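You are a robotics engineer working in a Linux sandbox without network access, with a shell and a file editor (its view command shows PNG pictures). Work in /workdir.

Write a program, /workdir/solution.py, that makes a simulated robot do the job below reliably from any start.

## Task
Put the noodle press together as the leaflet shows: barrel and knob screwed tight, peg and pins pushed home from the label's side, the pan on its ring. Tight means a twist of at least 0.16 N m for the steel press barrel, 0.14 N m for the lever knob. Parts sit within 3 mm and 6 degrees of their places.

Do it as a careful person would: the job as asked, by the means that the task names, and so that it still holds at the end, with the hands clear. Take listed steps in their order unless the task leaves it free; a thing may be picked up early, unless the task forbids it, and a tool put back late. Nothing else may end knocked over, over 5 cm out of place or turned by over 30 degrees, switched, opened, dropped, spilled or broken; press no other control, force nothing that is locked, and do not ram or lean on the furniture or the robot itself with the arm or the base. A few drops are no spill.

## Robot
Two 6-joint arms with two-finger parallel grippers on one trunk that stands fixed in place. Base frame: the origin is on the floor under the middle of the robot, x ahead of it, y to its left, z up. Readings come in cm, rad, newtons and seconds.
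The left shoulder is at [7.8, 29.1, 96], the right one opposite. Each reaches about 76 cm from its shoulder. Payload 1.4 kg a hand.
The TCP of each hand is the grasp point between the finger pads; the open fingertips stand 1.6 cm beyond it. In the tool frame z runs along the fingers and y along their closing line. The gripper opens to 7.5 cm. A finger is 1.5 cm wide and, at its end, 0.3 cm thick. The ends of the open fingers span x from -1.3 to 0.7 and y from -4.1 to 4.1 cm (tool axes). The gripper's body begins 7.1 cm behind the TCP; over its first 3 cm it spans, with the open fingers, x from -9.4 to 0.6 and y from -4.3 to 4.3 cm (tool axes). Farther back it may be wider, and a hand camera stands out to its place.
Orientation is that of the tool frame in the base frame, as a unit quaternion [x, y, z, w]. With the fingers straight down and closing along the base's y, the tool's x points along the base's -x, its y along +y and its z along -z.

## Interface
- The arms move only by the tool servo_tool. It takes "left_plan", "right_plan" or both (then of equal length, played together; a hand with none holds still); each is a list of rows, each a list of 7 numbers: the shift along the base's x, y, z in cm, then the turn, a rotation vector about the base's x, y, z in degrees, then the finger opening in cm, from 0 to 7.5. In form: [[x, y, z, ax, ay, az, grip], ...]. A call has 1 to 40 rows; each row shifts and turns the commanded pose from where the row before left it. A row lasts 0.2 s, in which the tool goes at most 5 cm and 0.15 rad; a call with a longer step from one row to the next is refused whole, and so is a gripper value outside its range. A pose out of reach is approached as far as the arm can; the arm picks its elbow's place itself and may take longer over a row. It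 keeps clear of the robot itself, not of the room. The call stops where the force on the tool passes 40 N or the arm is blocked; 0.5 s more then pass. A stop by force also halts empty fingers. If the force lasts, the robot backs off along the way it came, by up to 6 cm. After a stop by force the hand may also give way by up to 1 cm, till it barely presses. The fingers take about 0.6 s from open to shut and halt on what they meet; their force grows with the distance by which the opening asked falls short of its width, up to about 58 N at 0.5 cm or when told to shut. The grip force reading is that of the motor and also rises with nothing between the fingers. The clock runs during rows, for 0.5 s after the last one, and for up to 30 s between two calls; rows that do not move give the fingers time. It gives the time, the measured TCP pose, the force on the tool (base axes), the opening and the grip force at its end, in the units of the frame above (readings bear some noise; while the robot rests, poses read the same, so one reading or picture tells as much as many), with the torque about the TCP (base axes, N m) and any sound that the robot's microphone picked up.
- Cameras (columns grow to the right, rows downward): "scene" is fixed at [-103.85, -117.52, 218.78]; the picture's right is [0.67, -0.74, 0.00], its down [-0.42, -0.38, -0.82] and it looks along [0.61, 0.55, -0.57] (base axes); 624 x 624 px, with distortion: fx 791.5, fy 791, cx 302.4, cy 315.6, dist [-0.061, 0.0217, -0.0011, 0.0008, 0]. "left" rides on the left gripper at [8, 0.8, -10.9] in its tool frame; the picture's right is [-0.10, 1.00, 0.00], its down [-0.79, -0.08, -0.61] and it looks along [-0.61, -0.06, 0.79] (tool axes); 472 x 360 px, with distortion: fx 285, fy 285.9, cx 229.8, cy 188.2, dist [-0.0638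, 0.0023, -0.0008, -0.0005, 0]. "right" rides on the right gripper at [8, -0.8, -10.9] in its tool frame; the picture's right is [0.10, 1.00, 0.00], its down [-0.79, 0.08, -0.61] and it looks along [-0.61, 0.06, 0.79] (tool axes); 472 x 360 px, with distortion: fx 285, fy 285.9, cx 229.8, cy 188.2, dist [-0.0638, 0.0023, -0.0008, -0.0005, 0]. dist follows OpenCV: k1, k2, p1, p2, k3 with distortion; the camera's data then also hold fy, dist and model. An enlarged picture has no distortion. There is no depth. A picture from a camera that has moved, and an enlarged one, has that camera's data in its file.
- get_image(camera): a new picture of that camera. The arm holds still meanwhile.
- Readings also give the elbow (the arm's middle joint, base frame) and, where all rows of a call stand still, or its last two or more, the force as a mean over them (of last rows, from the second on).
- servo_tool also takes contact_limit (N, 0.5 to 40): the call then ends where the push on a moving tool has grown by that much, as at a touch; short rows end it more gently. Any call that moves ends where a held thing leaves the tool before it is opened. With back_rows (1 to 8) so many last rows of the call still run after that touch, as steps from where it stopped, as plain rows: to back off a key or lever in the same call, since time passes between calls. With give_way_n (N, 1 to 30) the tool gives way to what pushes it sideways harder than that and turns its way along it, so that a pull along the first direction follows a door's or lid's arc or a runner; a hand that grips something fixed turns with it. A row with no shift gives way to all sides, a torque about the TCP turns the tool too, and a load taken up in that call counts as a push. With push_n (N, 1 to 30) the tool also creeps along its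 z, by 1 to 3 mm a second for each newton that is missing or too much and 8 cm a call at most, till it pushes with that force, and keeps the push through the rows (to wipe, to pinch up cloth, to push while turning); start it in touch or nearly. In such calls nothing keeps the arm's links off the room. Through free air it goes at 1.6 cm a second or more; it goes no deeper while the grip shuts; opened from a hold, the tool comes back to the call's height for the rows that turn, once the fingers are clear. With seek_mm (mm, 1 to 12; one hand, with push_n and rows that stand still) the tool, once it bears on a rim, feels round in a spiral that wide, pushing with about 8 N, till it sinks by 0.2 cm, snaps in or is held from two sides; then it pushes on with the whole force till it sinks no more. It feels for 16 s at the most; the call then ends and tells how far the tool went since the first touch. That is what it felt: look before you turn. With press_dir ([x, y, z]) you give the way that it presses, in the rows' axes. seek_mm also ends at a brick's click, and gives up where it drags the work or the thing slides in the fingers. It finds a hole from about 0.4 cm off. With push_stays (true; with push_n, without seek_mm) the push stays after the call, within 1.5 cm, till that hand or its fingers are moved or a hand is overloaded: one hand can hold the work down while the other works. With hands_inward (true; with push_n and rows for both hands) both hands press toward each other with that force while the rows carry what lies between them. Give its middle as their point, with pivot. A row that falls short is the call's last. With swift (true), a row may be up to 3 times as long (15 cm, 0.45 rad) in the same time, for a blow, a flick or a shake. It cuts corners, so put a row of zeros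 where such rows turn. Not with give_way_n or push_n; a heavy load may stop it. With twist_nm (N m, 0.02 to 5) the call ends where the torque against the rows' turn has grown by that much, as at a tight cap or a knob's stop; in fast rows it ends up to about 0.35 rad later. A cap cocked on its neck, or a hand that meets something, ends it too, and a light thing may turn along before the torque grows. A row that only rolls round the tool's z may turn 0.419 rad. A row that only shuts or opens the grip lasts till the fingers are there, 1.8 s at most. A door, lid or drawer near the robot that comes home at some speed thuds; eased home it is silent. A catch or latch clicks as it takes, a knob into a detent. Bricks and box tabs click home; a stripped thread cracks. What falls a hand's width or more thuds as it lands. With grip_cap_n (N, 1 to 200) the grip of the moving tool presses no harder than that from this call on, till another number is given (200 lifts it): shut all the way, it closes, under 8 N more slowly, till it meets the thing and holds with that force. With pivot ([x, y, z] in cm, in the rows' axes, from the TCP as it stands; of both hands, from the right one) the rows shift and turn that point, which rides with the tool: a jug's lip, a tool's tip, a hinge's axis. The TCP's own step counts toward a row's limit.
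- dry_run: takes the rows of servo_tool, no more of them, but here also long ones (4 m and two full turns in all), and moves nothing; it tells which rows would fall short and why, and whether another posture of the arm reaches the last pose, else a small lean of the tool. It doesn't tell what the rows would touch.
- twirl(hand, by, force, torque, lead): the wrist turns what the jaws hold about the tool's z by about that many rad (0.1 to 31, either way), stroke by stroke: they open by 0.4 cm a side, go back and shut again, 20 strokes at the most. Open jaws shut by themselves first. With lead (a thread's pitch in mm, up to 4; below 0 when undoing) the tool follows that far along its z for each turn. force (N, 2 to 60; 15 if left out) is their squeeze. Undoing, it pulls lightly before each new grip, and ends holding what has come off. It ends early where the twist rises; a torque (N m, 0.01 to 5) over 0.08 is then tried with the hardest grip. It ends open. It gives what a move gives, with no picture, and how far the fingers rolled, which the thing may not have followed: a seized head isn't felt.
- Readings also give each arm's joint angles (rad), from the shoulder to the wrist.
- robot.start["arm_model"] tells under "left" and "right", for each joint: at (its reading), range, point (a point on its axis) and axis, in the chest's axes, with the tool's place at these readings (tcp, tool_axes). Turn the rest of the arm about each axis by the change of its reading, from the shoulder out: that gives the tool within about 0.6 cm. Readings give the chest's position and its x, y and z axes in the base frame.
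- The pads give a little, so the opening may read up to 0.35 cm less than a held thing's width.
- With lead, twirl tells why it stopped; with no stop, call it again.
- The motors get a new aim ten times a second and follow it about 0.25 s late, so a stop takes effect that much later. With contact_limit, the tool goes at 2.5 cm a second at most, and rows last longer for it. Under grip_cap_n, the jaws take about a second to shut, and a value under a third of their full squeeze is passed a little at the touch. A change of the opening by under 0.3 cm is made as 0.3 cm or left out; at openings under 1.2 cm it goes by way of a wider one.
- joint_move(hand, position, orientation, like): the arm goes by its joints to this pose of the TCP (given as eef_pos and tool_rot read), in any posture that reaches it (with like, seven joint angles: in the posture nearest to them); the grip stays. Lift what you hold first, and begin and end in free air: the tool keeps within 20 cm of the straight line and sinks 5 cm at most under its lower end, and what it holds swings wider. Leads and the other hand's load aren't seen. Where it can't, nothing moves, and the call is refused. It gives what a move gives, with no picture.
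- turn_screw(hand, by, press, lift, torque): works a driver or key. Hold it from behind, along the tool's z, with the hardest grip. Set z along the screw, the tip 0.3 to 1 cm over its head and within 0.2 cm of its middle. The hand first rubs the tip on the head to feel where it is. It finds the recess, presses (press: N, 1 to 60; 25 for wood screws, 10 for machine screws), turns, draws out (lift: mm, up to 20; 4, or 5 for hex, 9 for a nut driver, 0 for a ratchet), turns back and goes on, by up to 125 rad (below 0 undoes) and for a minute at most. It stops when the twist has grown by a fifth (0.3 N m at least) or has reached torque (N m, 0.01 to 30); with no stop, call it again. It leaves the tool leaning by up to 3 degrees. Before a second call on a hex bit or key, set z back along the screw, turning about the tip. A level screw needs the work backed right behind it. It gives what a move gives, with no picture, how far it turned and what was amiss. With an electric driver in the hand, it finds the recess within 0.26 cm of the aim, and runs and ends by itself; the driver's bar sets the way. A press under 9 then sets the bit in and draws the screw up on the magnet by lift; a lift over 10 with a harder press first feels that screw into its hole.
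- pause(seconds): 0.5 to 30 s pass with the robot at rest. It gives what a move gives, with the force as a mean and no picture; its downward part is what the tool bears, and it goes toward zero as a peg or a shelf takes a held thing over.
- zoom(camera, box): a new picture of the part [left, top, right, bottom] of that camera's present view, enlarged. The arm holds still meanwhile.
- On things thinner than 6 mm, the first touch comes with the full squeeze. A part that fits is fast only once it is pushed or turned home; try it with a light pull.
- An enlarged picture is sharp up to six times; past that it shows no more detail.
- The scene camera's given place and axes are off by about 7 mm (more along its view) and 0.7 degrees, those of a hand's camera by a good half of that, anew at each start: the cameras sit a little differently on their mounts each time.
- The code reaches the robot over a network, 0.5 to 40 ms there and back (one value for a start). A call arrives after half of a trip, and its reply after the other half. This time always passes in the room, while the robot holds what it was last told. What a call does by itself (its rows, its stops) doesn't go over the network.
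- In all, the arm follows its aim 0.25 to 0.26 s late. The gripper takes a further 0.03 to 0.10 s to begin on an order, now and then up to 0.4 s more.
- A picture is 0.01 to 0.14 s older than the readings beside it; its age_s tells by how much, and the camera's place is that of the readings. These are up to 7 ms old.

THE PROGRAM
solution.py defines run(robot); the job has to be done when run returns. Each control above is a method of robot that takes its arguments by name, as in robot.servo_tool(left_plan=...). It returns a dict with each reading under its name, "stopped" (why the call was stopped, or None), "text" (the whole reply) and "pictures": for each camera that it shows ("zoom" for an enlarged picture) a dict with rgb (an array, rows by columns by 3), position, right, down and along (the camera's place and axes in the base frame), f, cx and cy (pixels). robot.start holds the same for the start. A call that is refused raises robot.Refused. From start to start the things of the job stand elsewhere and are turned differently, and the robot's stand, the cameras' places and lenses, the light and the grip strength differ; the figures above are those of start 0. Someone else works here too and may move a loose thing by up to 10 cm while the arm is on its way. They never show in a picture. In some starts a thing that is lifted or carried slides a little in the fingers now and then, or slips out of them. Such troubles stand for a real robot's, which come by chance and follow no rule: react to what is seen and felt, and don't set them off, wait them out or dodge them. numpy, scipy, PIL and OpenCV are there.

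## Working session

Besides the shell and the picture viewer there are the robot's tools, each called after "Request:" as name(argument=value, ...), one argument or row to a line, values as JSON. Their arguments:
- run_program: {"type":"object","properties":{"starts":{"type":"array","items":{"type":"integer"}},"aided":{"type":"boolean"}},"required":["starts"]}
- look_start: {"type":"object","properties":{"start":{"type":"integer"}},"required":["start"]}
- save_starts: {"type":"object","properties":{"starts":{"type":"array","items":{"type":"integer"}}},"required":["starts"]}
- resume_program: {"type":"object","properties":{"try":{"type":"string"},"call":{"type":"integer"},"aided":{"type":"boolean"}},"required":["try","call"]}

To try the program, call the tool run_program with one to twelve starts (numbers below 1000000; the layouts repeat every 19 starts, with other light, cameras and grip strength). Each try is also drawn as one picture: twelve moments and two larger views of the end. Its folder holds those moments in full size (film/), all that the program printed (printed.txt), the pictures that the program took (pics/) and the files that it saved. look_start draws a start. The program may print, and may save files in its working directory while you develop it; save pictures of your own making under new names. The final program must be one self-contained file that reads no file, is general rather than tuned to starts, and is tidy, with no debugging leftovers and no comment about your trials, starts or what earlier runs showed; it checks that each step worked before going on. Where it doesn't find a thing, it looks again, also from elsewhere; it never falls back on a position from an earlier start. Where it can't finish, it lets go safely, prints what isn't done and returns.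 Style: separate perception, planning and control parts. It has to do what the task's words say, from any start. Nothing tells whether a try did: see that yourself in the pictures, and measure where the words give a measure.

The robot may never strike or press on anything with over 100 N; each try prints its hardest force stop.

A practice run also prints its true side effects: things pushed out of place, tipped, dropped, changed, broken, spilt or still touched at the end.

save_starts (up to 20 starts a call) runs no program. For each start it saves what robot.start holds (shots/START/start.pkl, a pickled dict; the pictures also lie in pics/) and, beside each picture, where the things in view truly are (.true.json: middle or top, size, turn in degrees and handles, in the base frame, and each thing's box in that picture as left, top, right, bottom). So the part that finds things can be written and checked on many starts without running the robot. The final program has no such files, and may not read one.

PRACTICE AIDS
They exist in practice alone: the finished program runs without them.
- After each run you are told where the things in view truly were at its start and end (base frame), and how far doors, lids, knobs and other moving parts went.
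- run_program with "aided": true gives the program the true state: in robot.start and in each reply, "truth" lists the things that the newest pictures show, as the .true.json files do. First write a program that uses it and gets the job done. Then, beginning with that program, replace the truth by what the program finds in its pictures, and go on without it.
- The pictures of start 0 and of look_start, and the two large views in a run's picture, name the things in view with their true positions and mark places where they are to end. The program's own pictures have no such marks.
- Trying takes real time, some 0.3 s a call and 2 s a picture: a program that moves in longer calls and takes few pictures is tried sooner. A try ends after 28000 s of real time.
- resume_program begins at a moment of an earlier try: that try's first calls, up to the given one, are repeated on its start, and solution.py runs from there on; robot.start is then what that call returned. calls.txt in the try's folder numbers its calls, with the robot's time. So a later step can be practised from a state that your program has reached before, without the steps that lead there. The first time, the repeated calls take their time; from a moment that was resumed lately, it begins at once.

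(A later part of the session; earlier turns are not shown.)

View /tmp/m.png

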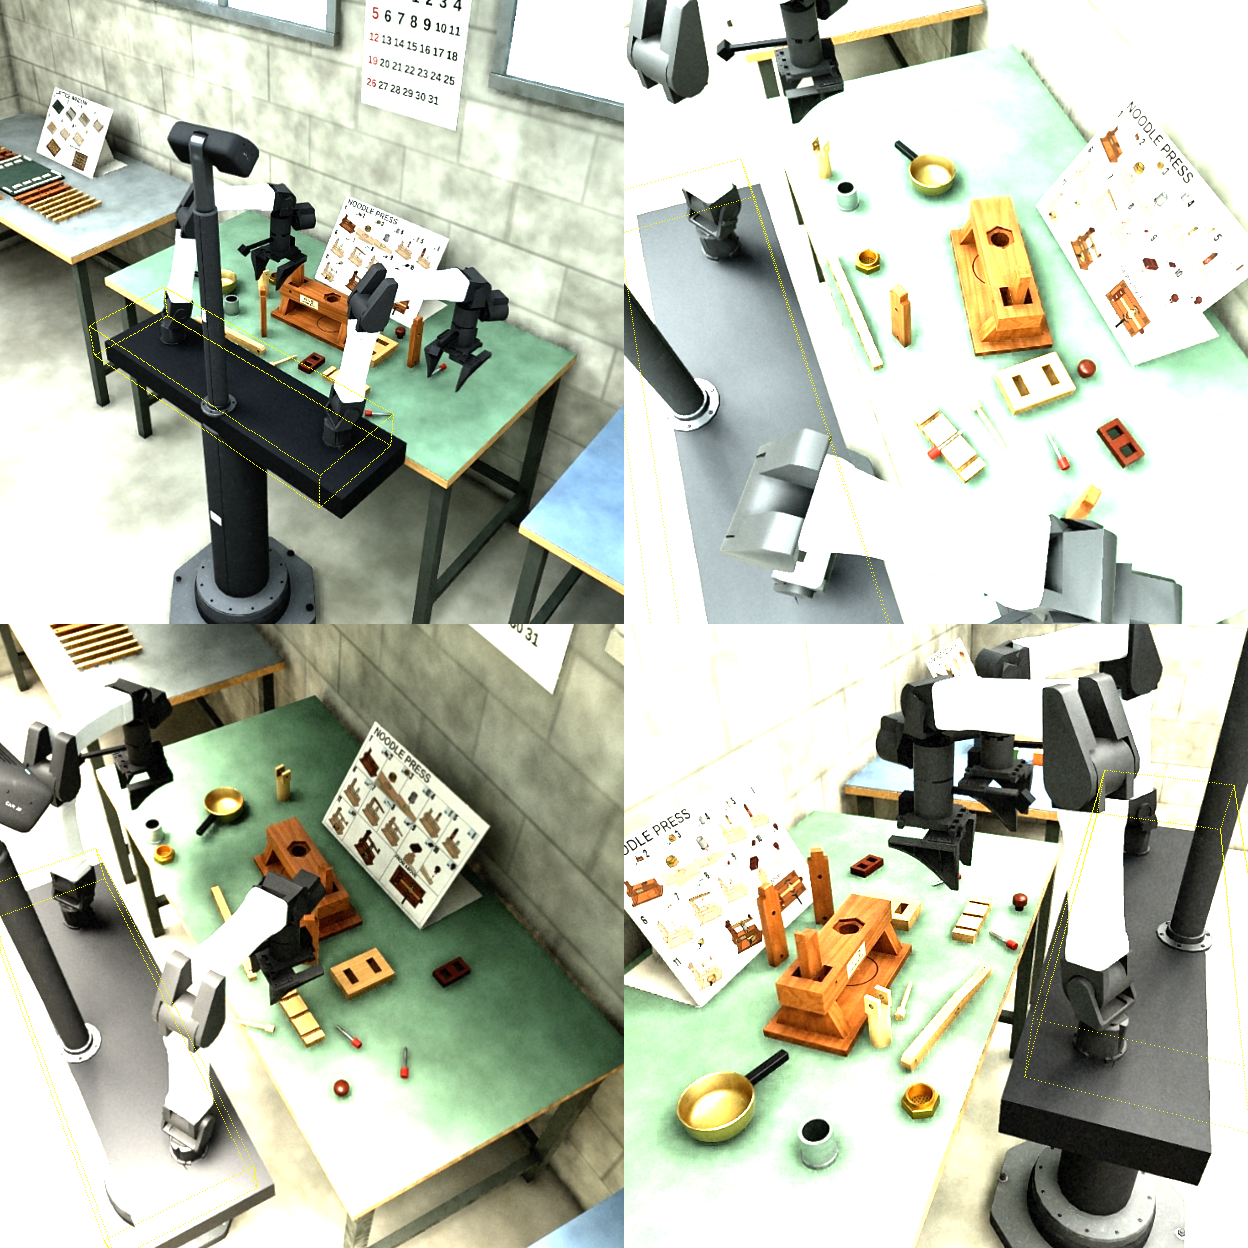

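```bash
cd /workdir && wc -l src/*.py dev/*.py && cat src/a_geometry.py src/b_kinematics.py
```

```text
   276 src/a_geometry.py
   127 src/b_kinematics.py
   343 src/c_vision.py
    43 src/d_room.py
   513 src/e_plan.py
   198 src/f_control.py
   249 src/g_job.py
    23 dev/base.py
    23 dev/base2.py
     5 dev/build.py
    11 dev/exp1.py
    36 dev/exp_k.py
    19 dev/exp_settle.py
    32 dev/fake.py
    87 dev/geo.py
    53 dev/hooks.py
    44 dev/kin.py
    16 dev/lib.py
    18 dev/models0.py
    77 dev/shapefit.py
    15 dev/truth.py
  2208 total
"""Assemble the noodle press with two soft arms.

Parts of this file: geometry and part models, kinematics, perception, planning, control, the job.
Lengths are in cm, angles in rad, poses are 4 x 4 matrices in the base frame.
"""
import itertools

import cv2
import numpy as np
from scipy.spatial import ConvexHull, cKDTree
from scipy.spatial.transform import Rotation

# ======================================================================================
# Geometry
# ======================================================================================

BENCH = 74.0
X, Y, Z = np.eye(3)
DEG = np.pi / 180


def frame(rotation=None, origin=None):
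    pose = np.eye(4)
    if rotation is not None:
        pose[:3, :3] = rotation
    if origin is not None:
        pose[:3, 3] = origin
    return pose


def shift(x, y, z):
    return frame(origin=(x, y, z))


def turn(axis, angle):
    return frame(cv2.Rodrigues(np.asarray(axis, float) * angle)[0])


def twist(v):
    """Pose from a shift and a rotation vector."""
    return frame(cv2.Rodrigues(np.array(v[3:], float))[0], v[:3])


def untwist(pose):
    return np.r_[pose[:3, 3], Rotation.from_matrix(pose[:3, :3]).as_rotvec()]


def inv(pose):
    return frame(pose[:3, :3].T, -pose[:3, :3].T @ pose[:3, 3])


def apply(pose, points):
    return np.asarray(points) @ pose[:3, :3].T + pose[:3, 3]


def on_bench(x, y, yaw):
    return shift(x, y, BENCH) @ turn(Z, yaw)


def yaw_of(pose):
    return np.arctan2(pose[1, 0], pose[0, 0])


def wrap(angle, period=2 * np.pi):
    return (angle + period / 2) % period - period / 2


def blend(a, b, t):
    """The pose a share t of the way from a to b."""
    return a @ twist(t * untwist(inv(a) @ b))


def norm(v):
    return np.linalg.norm(v, axis=-1)


class Shape:
    """A thing as the edges that a camera can see and the convex solids that it fills."""

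    STEP = 0.08

    def __init__(self):
        self.points, self.tangents = np.zeros((0, 3)), np.zeros((0, 3))
        self.cones, self.hulls, self.planes = [], [], []
        self.skin = np.zeros((0, 3))
        self.middle, self.radius = np.zeros(3), 0.0

    def _sample(self, a, b):
        length = norm(b - a)
        n = max(1, int(length / self.STEP) - 1)
        return a + np.outer((np.arange(n) + 1) / (n + 1), b - a), np.tile((b - a) / length, (n, 1))

    def _add(self, points, tangents):
        self.points = np.vstack([self.points, points])
        self.tangents = np.vstack([self.tangents, tangents])
        return self

    def line(self, *corners):
        for a, b in zip(corners, corners[1:]):
            self._add(*self._sample(np.array(a, float), np.array(b, float)))
        return self

    def loop(self, corners):
        return self.line(*corners, corners[0])

    def ring(self, centre, radius, axis=2):
        a = np.linspace(0, 2 * np.pi, int(2 * np.pi * radius / self.STEP), endpoint=False)[:, None]
        u, v = np.eye(3)[(axis + 1) % 3], np.eye(3)[(axis + 2) % 3]
        return self._add(centre + radius * (np.cos(a) * u + np.sin(a) * v), np.cos(a) * v - np.sin(a) * u)

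    def solid(self, corners):
        corners = np.array(corners, float)
        hull = ConvexHull(corners)
        self.hulls.append(corners[hull.vertices])
        self.planes.append(np.unique(np.round(hull.equations, 4), axis=0))
        skin = [self.skin, self.hulls[-1]]
        for a, b in corners[hull.simplices[:, :2]]:
            skin.append(np.linspace(a, b, 2 + int(norm(b - a) / 1.2)))
        skin = np.vstack(skin)
        self.skin = skin[np.sort(np.unique(np.floor(skin / 0.9 + 0.5), axis=0, return_index=True)[1])]
        every = np.vstack(self.hulls)
        self.middle = (every.min(0) + every.max(0)) / 2
        self.radius = norm(every - self.middle).max()
        return self

    def prism(self, outline, low, high, axis=2, solid=True, edges=True):
        a, b = (np.insert(np.array(outline, float), axis, h, 1) for h in (low, high))
        if edges:
            self.loop(a).loop(b)
            for pair in zip(a, b):
                self.line(*pair)
        return self.solid(np.vstack([a, b])) if solid else self

    def box(self, x0, x1, y0, y1, z0, z1, **options):
        return self.prism(oblong(x0, x1, y0, y1), z0, z1, **options)

    def lathe(self, profile, rings, axis=2, at=(0, 0, 0)):
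        """A round solid from (radius, height) pairs; rings names the pairs that show as edges."""
        at, e = np.array(at, float), np.eye(3)
        a = np.arange(12)[:, None] * np.pi / 6
        circle = np.cos(a) * e[(axis + 1) % 3] + np.sin(a) * e[(axis + 2) % 3]
        self.cones += [(at, e[axis], *p, *q) for p, q in zip(profile, profile[1:])]
        for i in rings:
            self.ring(at + e[axis] * profile[i][1], profile[i][0], axis)
        return self.solid(np.vstack([at + e[axis] * h + r * circle for r, h in profile]))

    def edges(self, eye):
        """Points and tangents of the sharp edges and of the outlines as seen from the eye."""
        found = [(self.points, self.tangents)]
        for at, axis, r0, h0, r1, h1 in self.cones:
            height = (eye - at) @ axis
            out = eye - at - height * axis
            c = (r0 + (r1 - r0) / (h1 - h0) * (height - h0)) / max(norm(out), 1e-6)
            if abs(c) < 0.98:
                out = out / norm(out)
                side = np.sqrt(1 - c * c) * np.cross(axis, out)
                for u in (c * out + side, c * out - side):
                    found.append(self._sample(at + axis * h0 + r0 * u, at + axis * h1 + r1 * u))
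        return np.vstack([f[0] for f in found]), np.vstack([f[1] for f in found])

    def hides(self, eye, points, grow):
        """Which points lie behind the solids (grown by a margin) as seen from the eye."""
        hidden = np.zeros(len(points), bool)
        for planes in self.planes:
            a = points @ planes[:, :3].T + planes[:, 3] - grow
            b = eye @ planes[:, :3].T + planes[:, 3] - grow
            t = a / np.where(a == b, 1e-9, a - b)
            enters, leaves = np.where(a > 0, t, 0).max(1), np.where(b > 0, t, 1).min(1)
            hidden |= ~((a > 0) & (b > 0)).any(1) & (enters < leaves)
        return hidden

    def distance(self, points):
        """Signed distance to the solids; off a corner it comes out somewhat short."""
        return np.min([(points @ p[:, :3].T + p[:, 3]).max(-1) for p in self.planes], axis=0)


def oblong(x0, x1, y0, y1):
    return [(x0, y0), (x1, y0), (x1, y1), (x0, y1)]


def hexagon(across, x=0.0):
    a = np.arange(6) * np.pi / 3
    return across / np.sqrt(3) * np.c_[np.cos(a), np.sin(a)] + (x, 0)


def at_height(outline, z):
    return np.insert(np.array(outline, float), 2, z, 1)


# ======================================================================================
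# Part models. Standing things have their origin under their middle; the peg and the pins
# lie along their y axis, tip ahead. The stand's post is at -x and its label at -y.
# ======================================================================================

def stand_shape():
    s = Shape().box(-15, 15, -7.5, 7.5, 0, 1.4).box(-14, 14, -4, 4, 7.15, 11.4)
    s.box(-11.5, -7.95, -0.9, 0.9, 11.4, 18.4).box(-11.5, -10.86, -0.9, 0.9, 18.4, 19.85)
    s.loop(at_height(hexagon(5.15, 4), 11.4))
    s.loop([(-5.45, -4, 7.7), (1.6, -4, 7.7), (1.6, -4, 10.55), (-5.45, -4, 10.55)])
    for side in (1, -1):
        s.prism([(-6.15, 1.4), (6.15, 1.4), (4.05, 7.15), (-4.05, 7.15)], side * 10.38, side * 12.9, axis=0)
        s.loop(at_height(oblong(-11.53, -7.47, side * 0.97, side * 2.63), 11.4))
        s.ring((-9.5, side * 4, 9.9), 0.43, axis=1)
    return s


def upright_shape():
    s = Shape().box(-2, 2, -0.8, 0.8, 0.15, 15).box(-1.2, 1.2, -0.8, 0.8, 15, 16.85)
    for y, z in itertools.product((-0.8, 0.8), (1.5, 11.3)):
        s.ring((0, y, z), 0.43, axis=1)
    return s


def plunger_shape():
    s = Shape().lathe([(1.75, 0.1), (1.75, 7.5)], [0, 1])
    for side in (1, -1):
        s.box(-1.3, 1.3, side * 0.95, side * 1.75, 6.9, 10.1).ring((0, side * 1.75, 8.8), 0.43, axis=1)
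    return s


def lever_shape():
    thick = [(10.5, 0), (-13.42, 0), (-14.05, 0.63), (-14.05, 1.97), (-13.42, 2.6), (2.75, 2.6), (10.5, 1.6)]
    s = Shape().prism(thick[1:] + [(14.05, 1.6), (14.05, 0)], -0.9, 0.9, axis=1, solid=False)
    s.prism(thick, -0.9, 0.9, axis=1, edges=False).box(10.5, 14.05, -0.9, 0.9, 0, 1.6, edges=False)
    s.lathe([(0.3, 1.6), (0.3, 2.55)], [1], at=(12.45, 0, 0))
    arc = np.linspace(-np.pi / 2, np.pi / 2, 6)
    for y in (-0.9, 0.9):
        s.ring((-12.75, y, 1.3), 0.43, axis=1)
        s.loop([(0.77 + k * (0.3 + 0.43 * np.cos(a)), y, 1.3 + k * 0.43 * np.sin(a)) for k in (1, -1) for a in arc])
    return s


def head_shape():
    s = Shape().box(-2.1, 2.1, -3.8, 3.8, 0, 1.8)
    for side, z in itertools.product((1, -1), (0, 1.8)):
        s.loop(at_height(oblong(-1.35, 1.35, side * 0.85, side * 2.76), z))
    return s


def pin_shape(length, head):
    """Origin at the underside of the head."""
    tip = length - head
    s = Shape().lathe([(0.8, -head), (0.8, 0)], [0, 1], axis=1)
    return s.lathe([(0.4, 0), (0.4, tip - 0.55), (0.13, tip)], [2], axis=1)


def knob_shape():
    s = Shape().lathe([(0.9, 0), (0.9, 1.3)], [0])
    return s.lathe([(1.2, 1.4), (1.6, 1.77), (1.6, 3.0), (1.2, 3.35), (0.3, 3.5)], [1, 2])


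def gripper_shape(width):
    """What the hand's own camera sees of the gripper, in the tool frame."""
    s = Shape().box(-9.4, 0.8, -5, 5, -8.5, -5.5, edges=False)
    levels = [(-0.9, 0.0, 0.35, 1.65), (-3.6, 0.0, 1.3, -1.0), (-9.4, 0.1, 3.2, -4.5), (-9.4, 0.1, 3.2, -6.6)]
    for side, part in itertools.product((1, -1), (levels[:2], levels[1:])):
        s.solid([(x, side * (width / 2 + y), z) for back, *ys, z in part for x in (back, 0.8) for y in ys])
    return s


SHAPES = {
    "stand": stand_shape(),
    "die": Shape().prism(hexagon(4.8), 0.1, 1.65).lathe([(2.06, 1.7), (2.06, 2.5)], [0, 1]).ring((0, 0, 2.5), 1.77),
    "barrel": (Shape().lathe([(2.52, 0), (2.52, 0.8)], [0, 1]).lathe([(2.29, 0.9), (2.29, 5)], [1])
               .ring((0, 0, 5), 1.77)),
    "plunger": plunger_shape(),
    "upright": upright_shape(),
    "peg": pin_shape(10.2, 1.65),
    "lever": lever_shape(),
    "pin": pin_shape(7.4, 1.8),
    "head": head_shape(),
    "knob": knob_shape(),
    "pan": Shape().lathe([(4.3, 0), (4.9, 1.2), (5.2, 4)], [0, 2]).box(-0.7, 0.7, -12.2, -5.2, 2.6, 4),
    "rest": Shape().box(-7, 7, -2.2, 2.2, 0, 2),
    "block": Shape().box(-4, 4, -6, 6, 0, 2.6),
}


# ======================================================================================
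# Kinematics
# ======================================================================================

HANDS = ("left", "right")
SIDE = {"left": 1.0, "right": -1.0}
JOINT_LOW = np.array([-2.583, -1.536, 0.035, -1.536, 0.035, -2.059])
JOINT_HIGH = np.array([3.019, 2.059, 3.054, 1.536, 3.107, 2.059])
SHOULDER, UPPER_ARM, FOREARM, ELBOW_OFFSET, WRIST_LINK = 2.0, 26.4, 24.5, 6.0, 7.4
TOOL_AHEAD, TOOL_ASIDE = 16.63, 4.4


def arm_base(hand):
    return np.array([6.0, 30.0 * SIDE[hand], 96.0])


def linkage(hand, q):
    """Tool poses and the points of the arm (shoulder, elbow, wrist hinge, wrist) for joint angles."""
    q, side = np.asarray(q, float), SIDE[hand]
    swing = -side * q[..., 0]
    out = np.stack([np.cos(swing), np.sin(swing), 0 * swing], -1)
    across = np.stack([-np.sin(swing), np.cos(swing), 0 * swing], -1)
    pitch = np.cumsum(q[..., 1:4], -1)[..., None]
    ahead = out[..., None, :] * np.sin(pitch) + Z * np.cos(pitch)
    below = out[..., None, :] * np.cos(pitch) - Z * np.sin(pitch)
    shoulder = arm_base(hand) + SHOULDER * out
    elbow = shoulder + UPPER_ARM * ahead[..., 0, :]
    hinge = elbow + FOREARM * ahead[..., 1, :] - ELBOW_OFFSET * below[..., 1, :]
    wrist = hinge + WRIST_LINK * ahead[..., 2, :]
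    sway, roll = q[..., 4:5], -side * q[..., 5:6]
    z = ahead[..., 2, :] * np.sin(sway) - side * across * np.cos(sway)
    x0 = below[..., 2, :]
    y0 = across * np.sin(sway) + side * ahead[..., 2, :] * np.cos(sway)
    x, y = x0 * np.cos(roll) + y0 * np.sin(roll), y0 * np.cos(roll) - x0 * np.sin(roll)
    tool = np.zeros(q.shape[:-1] + (4, 4))
    tool[..., :3, :] = np.stack([x, y, z, wrist + TOOL_AHEAD * z + TOOL_ASIDE * x], -1)
    tool[..., 3, 3] = 1
    return tool, dict(shoulder=shoulder, elbow=elbow, hinge=hinge, wrist=wrist,
                      across=across, sway_axis=x0, elbow_back=-below[..., 1, :])


def forward(hand, q):
    return linkage(hand, q)[0]


def inverse(hand, tool):
    """Joint angles for tool poses; NaN where a pose is out of reach."""
    side = SIDE[hand]
    x, z, p = tool[..., :3, 0], tool[..., :3, 2], tool[..., :3, 3]
    wrist = p - TOOL_AHEAD * z - TOOL_ASIDE * x - arm_base(hand)
    swing = np.arctan2(wrist[..., 1], wrist[..., 0])
    c, s = np.cos(swing), np.sin(swing)
    pitch = (np.arctan2(z[..., 0] * c + z[..., 1] * s, z[..., 2]) + 0.5) % (2 * np.pi) - 0.5
    sway = np.arccos(np.clip(side * (z[..., 0] * s - z[..., 1] * c), -1, 1))
    out = np.hypot(wrist[..., 0], wrist[..., 1]) - SHOULDER - WRIST_LINK * np.sin(pitch)
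    up = wrist[..., 2] - WRIST_LINK * np.cos(pitch)
    lower = np.hypot(FOREARM, ELBOW_OFFSET)
    k = (out ** 2 + up ** 2 - UPPER_ARM ** 2 - lower ** 2) / (2 * UPPER_ARM * lower)
    bend = np.arccos(np.where(np.abs(k) < 1, k, np.nan))
    lift = np.arctan2(out, up) - np.arctan2(lower * np.sin(bend), UPPER_ARM + lower * np.cos(bend))
    elbow = bend + np.arctan2(ELBOW_OFFSET, FOREARM)
    x0 = np.stack([np.cos(pitch) * c, np.cos(pitch) * s, -np.sin(pitch)], -1)
    roll = -side * np.arctan2((np.cross(x0, x) * z).sum(-1), (x0 * x).sum(-1))
    return np.stack([-side * swing, lift, elbow, pitch - lift - elbow, sway, roll], -1)


def jacobian(hand, q, point=np.zeros(3)):
    """How a point on the tool shifts (cm) and the tool turns for each joint, in base axes."""
    tools = forward(hand, q + 1e-6 * np.eye(7, 6, -1))
    places, spins = tools[:, :3] @ np.r_[point, 1], tools[1:, :3, :3] @ tools[0, :3, :3].T
    return np.vstack([(places[1:] - places[0]).T, spins[:, 2, 1], spins[:, 0, 2], spins[:, 1, 0]]) * 1e6


def pose_error(tool, target, point=np.zeros(3)):
    """The shift of a point on the tool and the turn that lead to the target, in base axes."""
    spin = Rotation.from_matrix(target[:3, :3] @ tool[:3, :3].T).as_rotvec()
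    return np.r_[apply(target, point) - apply(tool, point), spin]


def joint_room(q):
    """How far joint angles are from their ends, a stretched elbow and a folded wrist."""
    low, high = np.maximum(JOINT_LOW, [-9, -9, 0.5, -9, 0.3, -9]), np.minimum(JOINT_HIGH, [9, 9, 9, 9, 2.84, 9])
    return np.nan_to_num(np.minimum(q - low, high - q), nan=-1.0).min(-1)


def joint_sag(hand, q):
    """How far the links bend beyond the motors' readings under the arm's own weight."""
    tool, at = linkage(hand, q)
    weights = [(12.0, (at["shoulder"] + at["elbow"]) / 2), (10.0, (at["elbow"] + at["hinge"]) / 2),
               (9.0, at["wrist"]), (7.0, tool[..., :3, :] @ np.array([-4, 0, -9, 1.0]))]
    joints = [(at["shoulder"], at["across"], 0.04), (at["elbow"], at["across"], 0.08), (at["hinge"], at["across"], 0.4),
              (at["wrist"], -SIDE[hand] * at["sway_axis"], 0.6)]
    sag = np.zeros(np.shape(q))
    for j, (point, axis, give) in enumerate(joints):
        lever = sum(w * (c - point) for w, c in weights[j:]) / 100
        sag[..., j + 1] = give * DEG * (lever[..., 0] * axis[..., 1] - lever[..., 1] * axis[..., 0])
    return sag


FINGER_BALLS = np.array([(x, r, z, r) for z, r, xs in [
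    (1.42, 0.18, (-0.7, 0, 0.57)), (0.75, 0.27, (-1.35, -0.45, 0.48)), (0.0, 0.4, (-1.95, -0.8, 0.35)),
    (-1.0, 0.6, (-2.7, -1.3, 0.15)), (-2.2, 0.83, (-3.6, -1.9, -0.1)), (-3.5, 1.15, (-4.5, -2.5, -0.4)),
    (-5.2, 1.45, (-8.0, -5.5, -3.0, -0.7))] for x in xs])
HAND_BALLS = np.array(
    [(x, y, -7.0, 1.5) for x in (-8.0, -4.4, -0.8) for y in (-3.8, -1.3, 1.3, 3.8)]
    + [(-4.4, 0, z, 3.1) for z in (-10, -13.5, -17)] + [(-8.2, 0, -9.5, 2.0)]
    + [(x, 0, -11.6, 1.0) for x in (0.5, 3, 5.5)] + [(8.7, 0, -11.6, 2.2)])


def hand_balls(width):
    """Balls (x, y, z, radius) that cover the gripper and its camera, in the tool frame."""
    finger = FINGER_BALLS + (0, width / 2, 0, 0)
    return np.vstack([finger, finger * (1, -1, 1, 1), HAND_BALLS])


def arm_balls(hand, q, riding):
    """Centres and radii of balls that cover the arm, after those that ride on the tool."""
    tool, at = linkage(hand, q)
    crank = at["elbow"] + ELBOW_OFFSET * at["elbow_back"]
    links = [(at["wrist"] - d * at["sway_axis"], 3.7) for d in (5.5, 8.5)] + [(at["hinge"], 4.8)]
    links += [(crank + t * (at["hinge"] - crank), 3.9) for t in (0.8, 0.6, 0.4, 0.2)] + [(crank, 5.0), (at["elbow"], 5.5)]
    links += [(at["shoulder"] + t * (at["elbow"] - at["shoulder"]), 4.5) for t in (0.75, 0.5, 0.25, 0.0)]
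    carried = riding[:, :3] @ np.swapaxes(tool[..., :3, :3], -1, -2) + tool[..., None, :3, 3]
    return (np.concatenate([carried, np.stack([c for c, _ in links], -2)], -2),
            np.r_[riding[:, 3], [r for _, r in links]])
```

```bash
cd /workdir && cat src/c_vision.py src/d_room.py
```

```text
# ======================================================================================
# Perception 1: fitting the models' edges to pictures
# ======================================================================================

class Unknown:
    """A vector that the pictures are to tell, with a normal prior around zero."""

    def __init__(self, spread):
        self.spread = np.array(spread, float)
        self.value = np.zeros(len(self.spread))


def spread6(shifts, turns):
    """Spreads of a pose from cm and degrees, each a number or one per axis."""
    return np.r_[np.broadcast_to(shifts, 3), np.broadcast_to(turns, 3) * DEG]


class Calibration:
    """What lies between an arm's readings and the true poses of its tool and camera."""

    PLAY = np.array([0.14, 0.06, 0.02, 0.03, 0.03, 0.05]) * DEG

    def __init__(self, hand):
        self.hand = hand
        self.offsets = Unknown(np.array([1.2, 1.5, 1.5, 2.5, 2.5, 2.5]) * DEG)
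        self.mount = Unknown(spread6(0.35, 0.3))

    def true_joints(self, read, strain=0.0):
        return read + self.offsets.value + joint_sag(self.hand, read) - self.PLAY * strain

    def read_joints(self, true, strain=0.0):
        return 2 * true - self.true_joints(true, strain)


class Stance:
    """An arm as it stands at one moment."""

    def __init__(self, calibration, read, strain, width):
        self.calibration, self.hand, self.width = calibration, calibration.hand, width
        self.bent = calibration.true_joints(read, strain) - calibration.offsets.value
        self.slack = Unknown(spread6(0.05, 0.1))
        self.unknowns = [calibration.offsets, self.slack]

    def joints(self):
        return self.bent + self.calibration.offsets.value

    def pose(self):
        return forward(self.hand, self.joints()) @ twist(self.slack.value)

    def balls(self):
        return arm_balls(self.hand, self.joints(), hand_balls(self.width))


class Body:
    """A thing of the job. It stands in the room or rides on a carrier: the stand or a hand."""

    def __init__(self, kind, pivot, spread, rest=None):
        self.kind, self.shape = kind, SHAPES[kind]
        self.put(pivot, spread, rest)

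    def put(self, pivot, spread, rest=None, carrier=None):
        """Believe it at carrier * pivot * rest, give or take the spread about the pivot."""
        self.carrier, self.pivot, self.error = carrier, pivot, Unknown(spread)
        self.rest = np.eye(4) if rest is None else rest

    def loosen(self, spread):
        self.put(self.pivot @ twist(self.error.value), spread, self.rest, self.carrier)

    def local(self):
        return self.pivot @ twist(self.error.value) @ self.rest

    def chain(self, picture=None):
        """The carriers, a hand taken as it stood when the picture was made."""
        if self.carrier is None:
            return []
        if isinstance(self.carrier, Body):
            return [self.carrier]
        return [picture.stances[self.carrier.hand] if picture else self.carrier.stance]

    def pose(self, picture=None):
        chain = self.chain(picture)
        return chain[0].pose() @ self.local() if chain else self.local()

    @property
    def unknowns(self):
        return [self.error]

    def middle(self):
        return apply(self.pose(), self.shape.middle)


def camera_pose(data):
    u, _, v = np.linalg.svd(np.array([data["right"], data["down"], data["along"]], float).T)
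    return frame(u @ v, data["position"])


class Picture:
    """A pinhole picture, with the arms' stances at its moment."""

    def __init__(self, data, camera, stances, mount, tool_read=None):
        self.camera, self.stances, self.mount = camera, stances, mount
        self.focal = np.array([data["f"], data.get("fy") or data["f"]], float)
        self.centre = np.array([data["cx"], data["cy"]], float) + PIXEL_SHIFT
        self.rgb = np.ascontiguousarray(data["rgb"][..., :3])
        if data.get("dist") is not None:
            self.rgb = cv2.undistort(self.rgb, self.intrinsics(), np.array(data["dist"], float))
        self.size = np.array(self.rgb.shape[1::-1])
        self.given = camera_pose(data)
        self.stance = stances.get(camera)
        self.unknowns = [mount]
        if self.stance:
            self.given = inv(tool_read) @ self.given
            self.unknowns += self.stance.unknowns
            self.gripper = gripper_shape(self.stance.width)
        self._tones = None

    def intrinsics(self):
        return np.array([[self.focal[0], 0, self.centre[0]], [0, self.focal[1], self.centre[1]], [0, 0, 1]])

    def pose(self):
        mounted = self.given @ twist(self.mount.value)
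        return self.stance.pose() @ mounted if self.stance else mounted

    def view_of(self, body):
        return inv(self.pose()) @ body.pose(self)

    def project(self, points):
        return points[..., :2] / np.maximum(points[..., 2:], 1e-3) * self.focal + self.centre

    def tones(self):
        """Brightness and two colour differences; colour counts more, as shadows leave it alone."""
        if self._tones is None:
            mix = np.array([[0.33, 0.34, 0.33], [1.1, -1.1, 0], [-0.35, -0.35, 0.7]], np.float32)
            self._tones = cv2.GaussianBlur(cv2.transform(self.rgb.astype(np.float32), mix), (0, 0), 0.8)
        return self._tones

    def contrast(self, pixels, normals, reach):
        """Along each normal, from -reach to reach: where the edges are and how strong, 0 to 1."""
        steps = np.arange(-reach - 2, reach + 3)
        line = pixels[:, None] + steps[:, None] * normals[:, None]
        profile = 0
        for aside in (-2, 0, 2):
            at = (line + aside * normals[:, None, ::-1] * (-1, 1)).astype(np.float32)
            profile = profile + cv2.remap(self.tones(), at, None, cv2.INTER_LINEAR, borderMode=cv2.BORDER_REPLICATE) / 3
        slope = norm(profile[:, 2:] - profile[:, :-2]) / 2
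        before, here, after = slope[:, :-2], slope[:, 1:-1], slope[:, 2:]
        peak = (here > before) & (here >= after)
        places = steps[2:-2] + np.where(peak, 0.5 * (before - after) / np.minimum(before - 2 * here + after, -1e-6), 0)
        strength = np.maximum(here / (profile[:, 2:-2, 0] + 50) - 0.008, 0) * peak
        return places, strength / (strength + 0.025)

    def blocked(self, points, bodies):
        """Which points (camera frame) the robot or the given bodies hide."""
        pose = self.pose()
        solids = [(b.shape, b.pose(self)) for b in bodies]
        if self.stance:
            solids.append((self.gripper, self.stance.pose()))
        balls = [s.balls() for hand, s in self.stances.items() if hand != self.camera]
        return hidden_from(pose[:3, 3], apply(pose, points), solids, balls)


def hidden_from(eye, points, solids, balls):
    """Which points lie behind posed shapes or behind sets of balls."""
    hidden = np.zeros(len(points), bool)
    ranges = norm(points - eye)
    rays = (points - eye) / ranges[:, None]
    for shape, pose in solids:
        middle = apply(pose, shape.middle) - eye
        near = ~hidden & (middle @ middle - (rays @ middle) ** 2 < (shape.radius + 0.2) ** 2)
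        if near.any():
            back = inv(pose)
            hidden[near] = shape.hides(apply(back, eye), apply(back, points[near]), 0.06)
    for centres, radii in balls:
        ahead = rays @ (centres - eye).T
        along = np.clip(ahead, 0, ranges[:, None])
        hidden |= (((centres - eye) ** 2).sum(1) - 2 * along * ahead + along ** 2 < (1.15 * radii + 0.1) ** 2).any(1)
    return hidden


PIXEL_SHIFT = 0.0


def outline(picture, shape, view, others, most=350):
    """Evenly spread edge points of a shape that are in view: model points and image normals."""
    eye = inv(view)[:3, 3]
    points, tangents = shape.edges(eye)
    seen = apply(view, points)
    pixels = picture.project(seen)
    along = picture.project(seen + Shape.STEP * tangents @ view[:3, :3].T) - pixels
    share = norm(along) / 3 * ((seen[:, 2] > 2) & (pixels > 5).all(1) & (pixels < picture.size - 6).all(1))
    share *= min(1.0, 2 * most / max(np.minimum(share, 1).sum(), 1))
    keep = np.flatnonzero(np.arange(len(points)) * 0.6180339887 % 1 < share)
    keep = keep[~shape.hides(eye, points[keep], -0.03)]
    keep = keep[~picture.blocked(seen[keep], others)]
    return points[keep], along[keep][:, ::-1] * (1, -1) / norm(along[keep])[:, None]


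def edge_gradients(picture, view, points, normals):
    """Places of points along their normals, and how a twist of the body changes them."""
    seen = apply(view, points)
    pull = normals * picture.focal / seen[:, 2:]
    pull = np.c_[pull, -(pull * seen[:, :2]).sum(1) / seen[:, 2]] @ view[:3, :3]
    return (picture.project(seen) * normals).sum(1), np.c_[pull, np.cross(points, pull)]


def search_edges(strength, effect):
    """Cross-entropy search for the standard-normal error that lays most points on edges."""
    _, sizes, axes = np.linalg.svd(effect, full_matrices=False)
    sizes = sizes / np.sqrt(len(effect))
    axes = axes[sizes > 0.6]
    if not len(axes):
        return np.zeros(effect.shape[1])
    effect = (effect @ axes.T).astype(np.float32)
    reach, rows = strength.shape[1] // 2, np.arange(len(effect))[:, None]
    random = np.random.default_rng(0)
    tries, scale = random.normal(size=(3000, len(axes))) * 1.3, np.full(len(axes), 0.6)
    for blur in np.geomspace(max(sizes[0] / 6, 1.0), 0.8, 5):
        field = np.zeros_like(strength, np.float32)
        for k in range(-int(2.5 * blur), int(2.5 * blur) + 1):
            np.maximum(field, np.roll(strength, k, 1) * np.exp(-0.5 * (k / blur) ** 2), out=field)
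        field[:, [0, -1]] = field.mean()
        places = np.clip((effect @ tries.T.astype(np.float32) + reach + 0.5).astype(int), 0, 2 * reach)
        score = field[rows, places].mean(0) - 0.004 * (tries ** 2).sum(1)
        best = tries[np.argsort(-score)[:25]]
        scale = np.minimum(0.75 * scale, 1.5 * blur / sizes[:len(axes)])
        tries = np.vstack([best, np.repeat(best, 36, 0) + random.normal(size=(900, len(axes))) * scale])
    return best[0] @ axes


class Match:
    """The edges of one body in one picture, found within a covariance of its expected view."""

    def __init__(self, picture, body, covariance, others):
        self.picture, self.body = picture, body
        self.quality, self.count = 0.0, 0
        expected = picture.view_of(body)
        root = np.linalg.cholesky(covariance + np.diag(spread6(0.02, 0.1) ** 2))
        error = np.zeros(6)
        for stage, width in enumerate((None, 2.5, 1.2)):
            view = expected @ twist(root @ error)
            if stage < 2:
                points, normals = outline(picture, body.shape, view, others, 150 if stage == 0 else 350)
            if len(points) < 12:
                return
            places, effect = edge_gradients(picture, view, points, normals)
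            effect = effect @ root
            reach = int(np.clip(3 * norm(effect).mean() + 4, 6, 110)) if stage == 0 else 7
            offsets, strength = picture.contrast(picture.project(apply(view, points)), normals, reach)
            if stage == 0:
                error = search_edges(strength, effect)
                continue
            step, rows = np.zeros(6), np.arange(len(points))
            for tolerance in (width, 0.75 * width, 0.6 * width):
                fit = strength * np.exp(-0.5 * ((offsets - (effect @ step)[:, None]) / tolerance) ** 2)
                pick = fit.argmax(1)
                weights, found = fit[rows, pick], offsets[rows, pick]
                step = np.linalg.solve(effect.T @ (effect * weights[:, None]) + np.eye(6),
                                       effect.T @ (weights * found) - error)
            error = error + step
        self.view, self.count = expected @ twist(root @ error), len(points)
        self.points, self.normals, self.places = points, normals, places + found
        self.weights = strength[rows, pick] * (np.abs(found - effect @ step) < 2.5)
        self.quality = self.agreement(self.view)

    def agreement(self, view=None):
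        """The share of the edges in view that the picture bears out, 0 to 1."""
        view = self.picture.view_of(self.body) if view is None else view
        misses = self.places - edge_gradients(self.picture, view, self.points, self.normals)[0]
        return float((self.weights * np.exp(-0.5 * (misses / 1.3) ** 2)).mean())


class Adjustment:
    """Least squares over some unknowns, from any number of matches."""

    def __init__(self, unknowns):
        self.unknowns = list(dict.fromkeys(unknowns))
        ends = np.cumsum([len(u.value) for u in self.unknowns])
        self.starts = {u: end - len(u.value) for u, end in zip(self.unknowns, ends)}
        self.prior = np.concatenate([u.spread for u in self.unknowns]) ** -2.0
        self.covariance = np.diag(1 / self.prior)

    def effect(self, picture, body):
        """The body's view, the columns that bear on it, and their effect as twists of the body."""
        view = picture.view_of(body)
        back, columns, twists = inv(view), [], []
        involved = picture.unknowns + body.unknowns + [u for c in body.chain(picture) for u in c.unknowns]
        for unknown in dict.fromkeys(involved):
            for i in range(len(unknown.value) if unknown in self.starts else 0):
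                unknown.value[i] += 1e-5
                d = (back @ picture.view_of(body)) * 1e5
                unknown.value[i] -= 1e-5
                columns.append(self.starts[unknown] + i)
                twists.append([d[0, 3], d[1, 3], d[2, 3], d[2, 1], d[0, 2], d[1, 0]])
        return view, np.array(columns, int), np.array(twists).reshape(-1, 6).T

    def match(self, picture, body, bodies, inflate=1.0):
        _, columns, effect = self.effect(picture, body)
        covariance = effect @ self.covariance[np.ix_(columns, columns)] @ effect.T
        return Match(picture, body, covariance * inflate ** 2, [b for b in bodies if b is not body])

    def solve(self, matches, tolerances=(20, 6, 2.5, 1.2, 1.0), rounds=2):
        for _ in range(rounds):
            terms = []
            for m in matches:
                view, columns, effect = self.effect(m.picture, m.body)
                places, gradients = edge_gradients(m.picture, view, m.points, m.normals)
                terms.append((columns, gradients @ effect, m.places - places, m.weights * min(1.0, 100 / m.count)))
            values = np.concatenate([u.value for u in self.unknowns])
            step = np.zeros(len(values))
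            for tolerance in tolerances:
                information, pull = np.diag(self.prior), -self.prior * values
                for columns, gradients, misses, weights in terms:
                    weights = weights / (1 + ((misses - gradients @ step[columns]) / tolerance) ** 2) ** 1.5
                    information[np.ix_(columns, columns)] += gradients.T @ (gradients * weights[:, None])
                    pull[columns] += gradients.T @ (weights * misses)
                step = np.linalg.solve(information, pull)
            for unknown, start in self.starts.items():
                unknown.value += step[start:start + len(unknown.value)]
            tolerances = tolerances[-3:]
        self.covariance = np.linalg.inv(information)


def fit(pictures, targets, bodies, also=(), rounds=2):
    """Fit the targets' poses to the pictures; gives each target's (quality, number of edge points)."""
    adjustment = Adjustment([b.error for b in targets] + list(also))
    matches = []
    for body, picture in itertools.product(targets, pictures):
        match = adjustment.match(picture, body, bodies, 1.5 if matches else 1.0)
        if match.quality > 0.25:
            matches.append(match)
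            adjustment.solve(matches, rounds=1)
    for _ in range(rounds - 1):
        matches = [adjustment.match(p, b, bodies, 3.0) for p in pictures for b in targets]
        matches = [m for m in matches if m.count]
        adjustment.solve([m for m in matches if m.quality > 0.2])
    result = {}
    for body in targets:
        own = [m for m in matches if m.body is body]
        count = sum(m.count for m in own)
        result[body] = (sum(m.agreement() * m.count for m in own) / max(count, 1), count)
    return result


# ======================================================================================
# Perception 3: what is believed about the bench
# ======================================================================================

FIXTURES = ("rest", "block")


def on_top(shift_spread, turn_spread):
    """Spread of a thing that stands on the bench, about a level pivot."""
    return spread6((shift_spread, shift_spread, 0.03), (0.1, 0.1, turn_spread))


def level_pivot(body, pose):
    """A level frame under the middle of a thing, and the thing's pose in it."""
    pivot = shift(*apply(pose, body.shape.middle)[:2], BENCH)
    return pivot, inv(pivot) @ pose


def stand_on_bench(body, pose, spread):
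    pivot, rest = level_pivot(body, pose)
    body.put(pivot, spread, rest)


class Room:
    def __init__(self):
        self.bodies, self.seated, self.stand = [], {}, None
        self.obstacles = []
        self.bench = np.zeros((0, 2))
        self.off_bench = np.zeros((0, 2))

    def loose(self):
        return [b for b in self.bodies if b.carrier is None and b is not self.stand and b.kind not in FIXTURES]

    def solids(self, but=()):
        """Shapes, poses and extra berths of all that stands still."""
        found = list(self.obstacles)
        for body in self.bodies:
            if body not in but and (body.carrier is None or body.carrier is self.stand):
                free = body.carrier is None and body is not self.stand
                found.append((body.shape, body.pose(), free * (0.6 if body.kind == "upright" else 0.2)))
        return found
```

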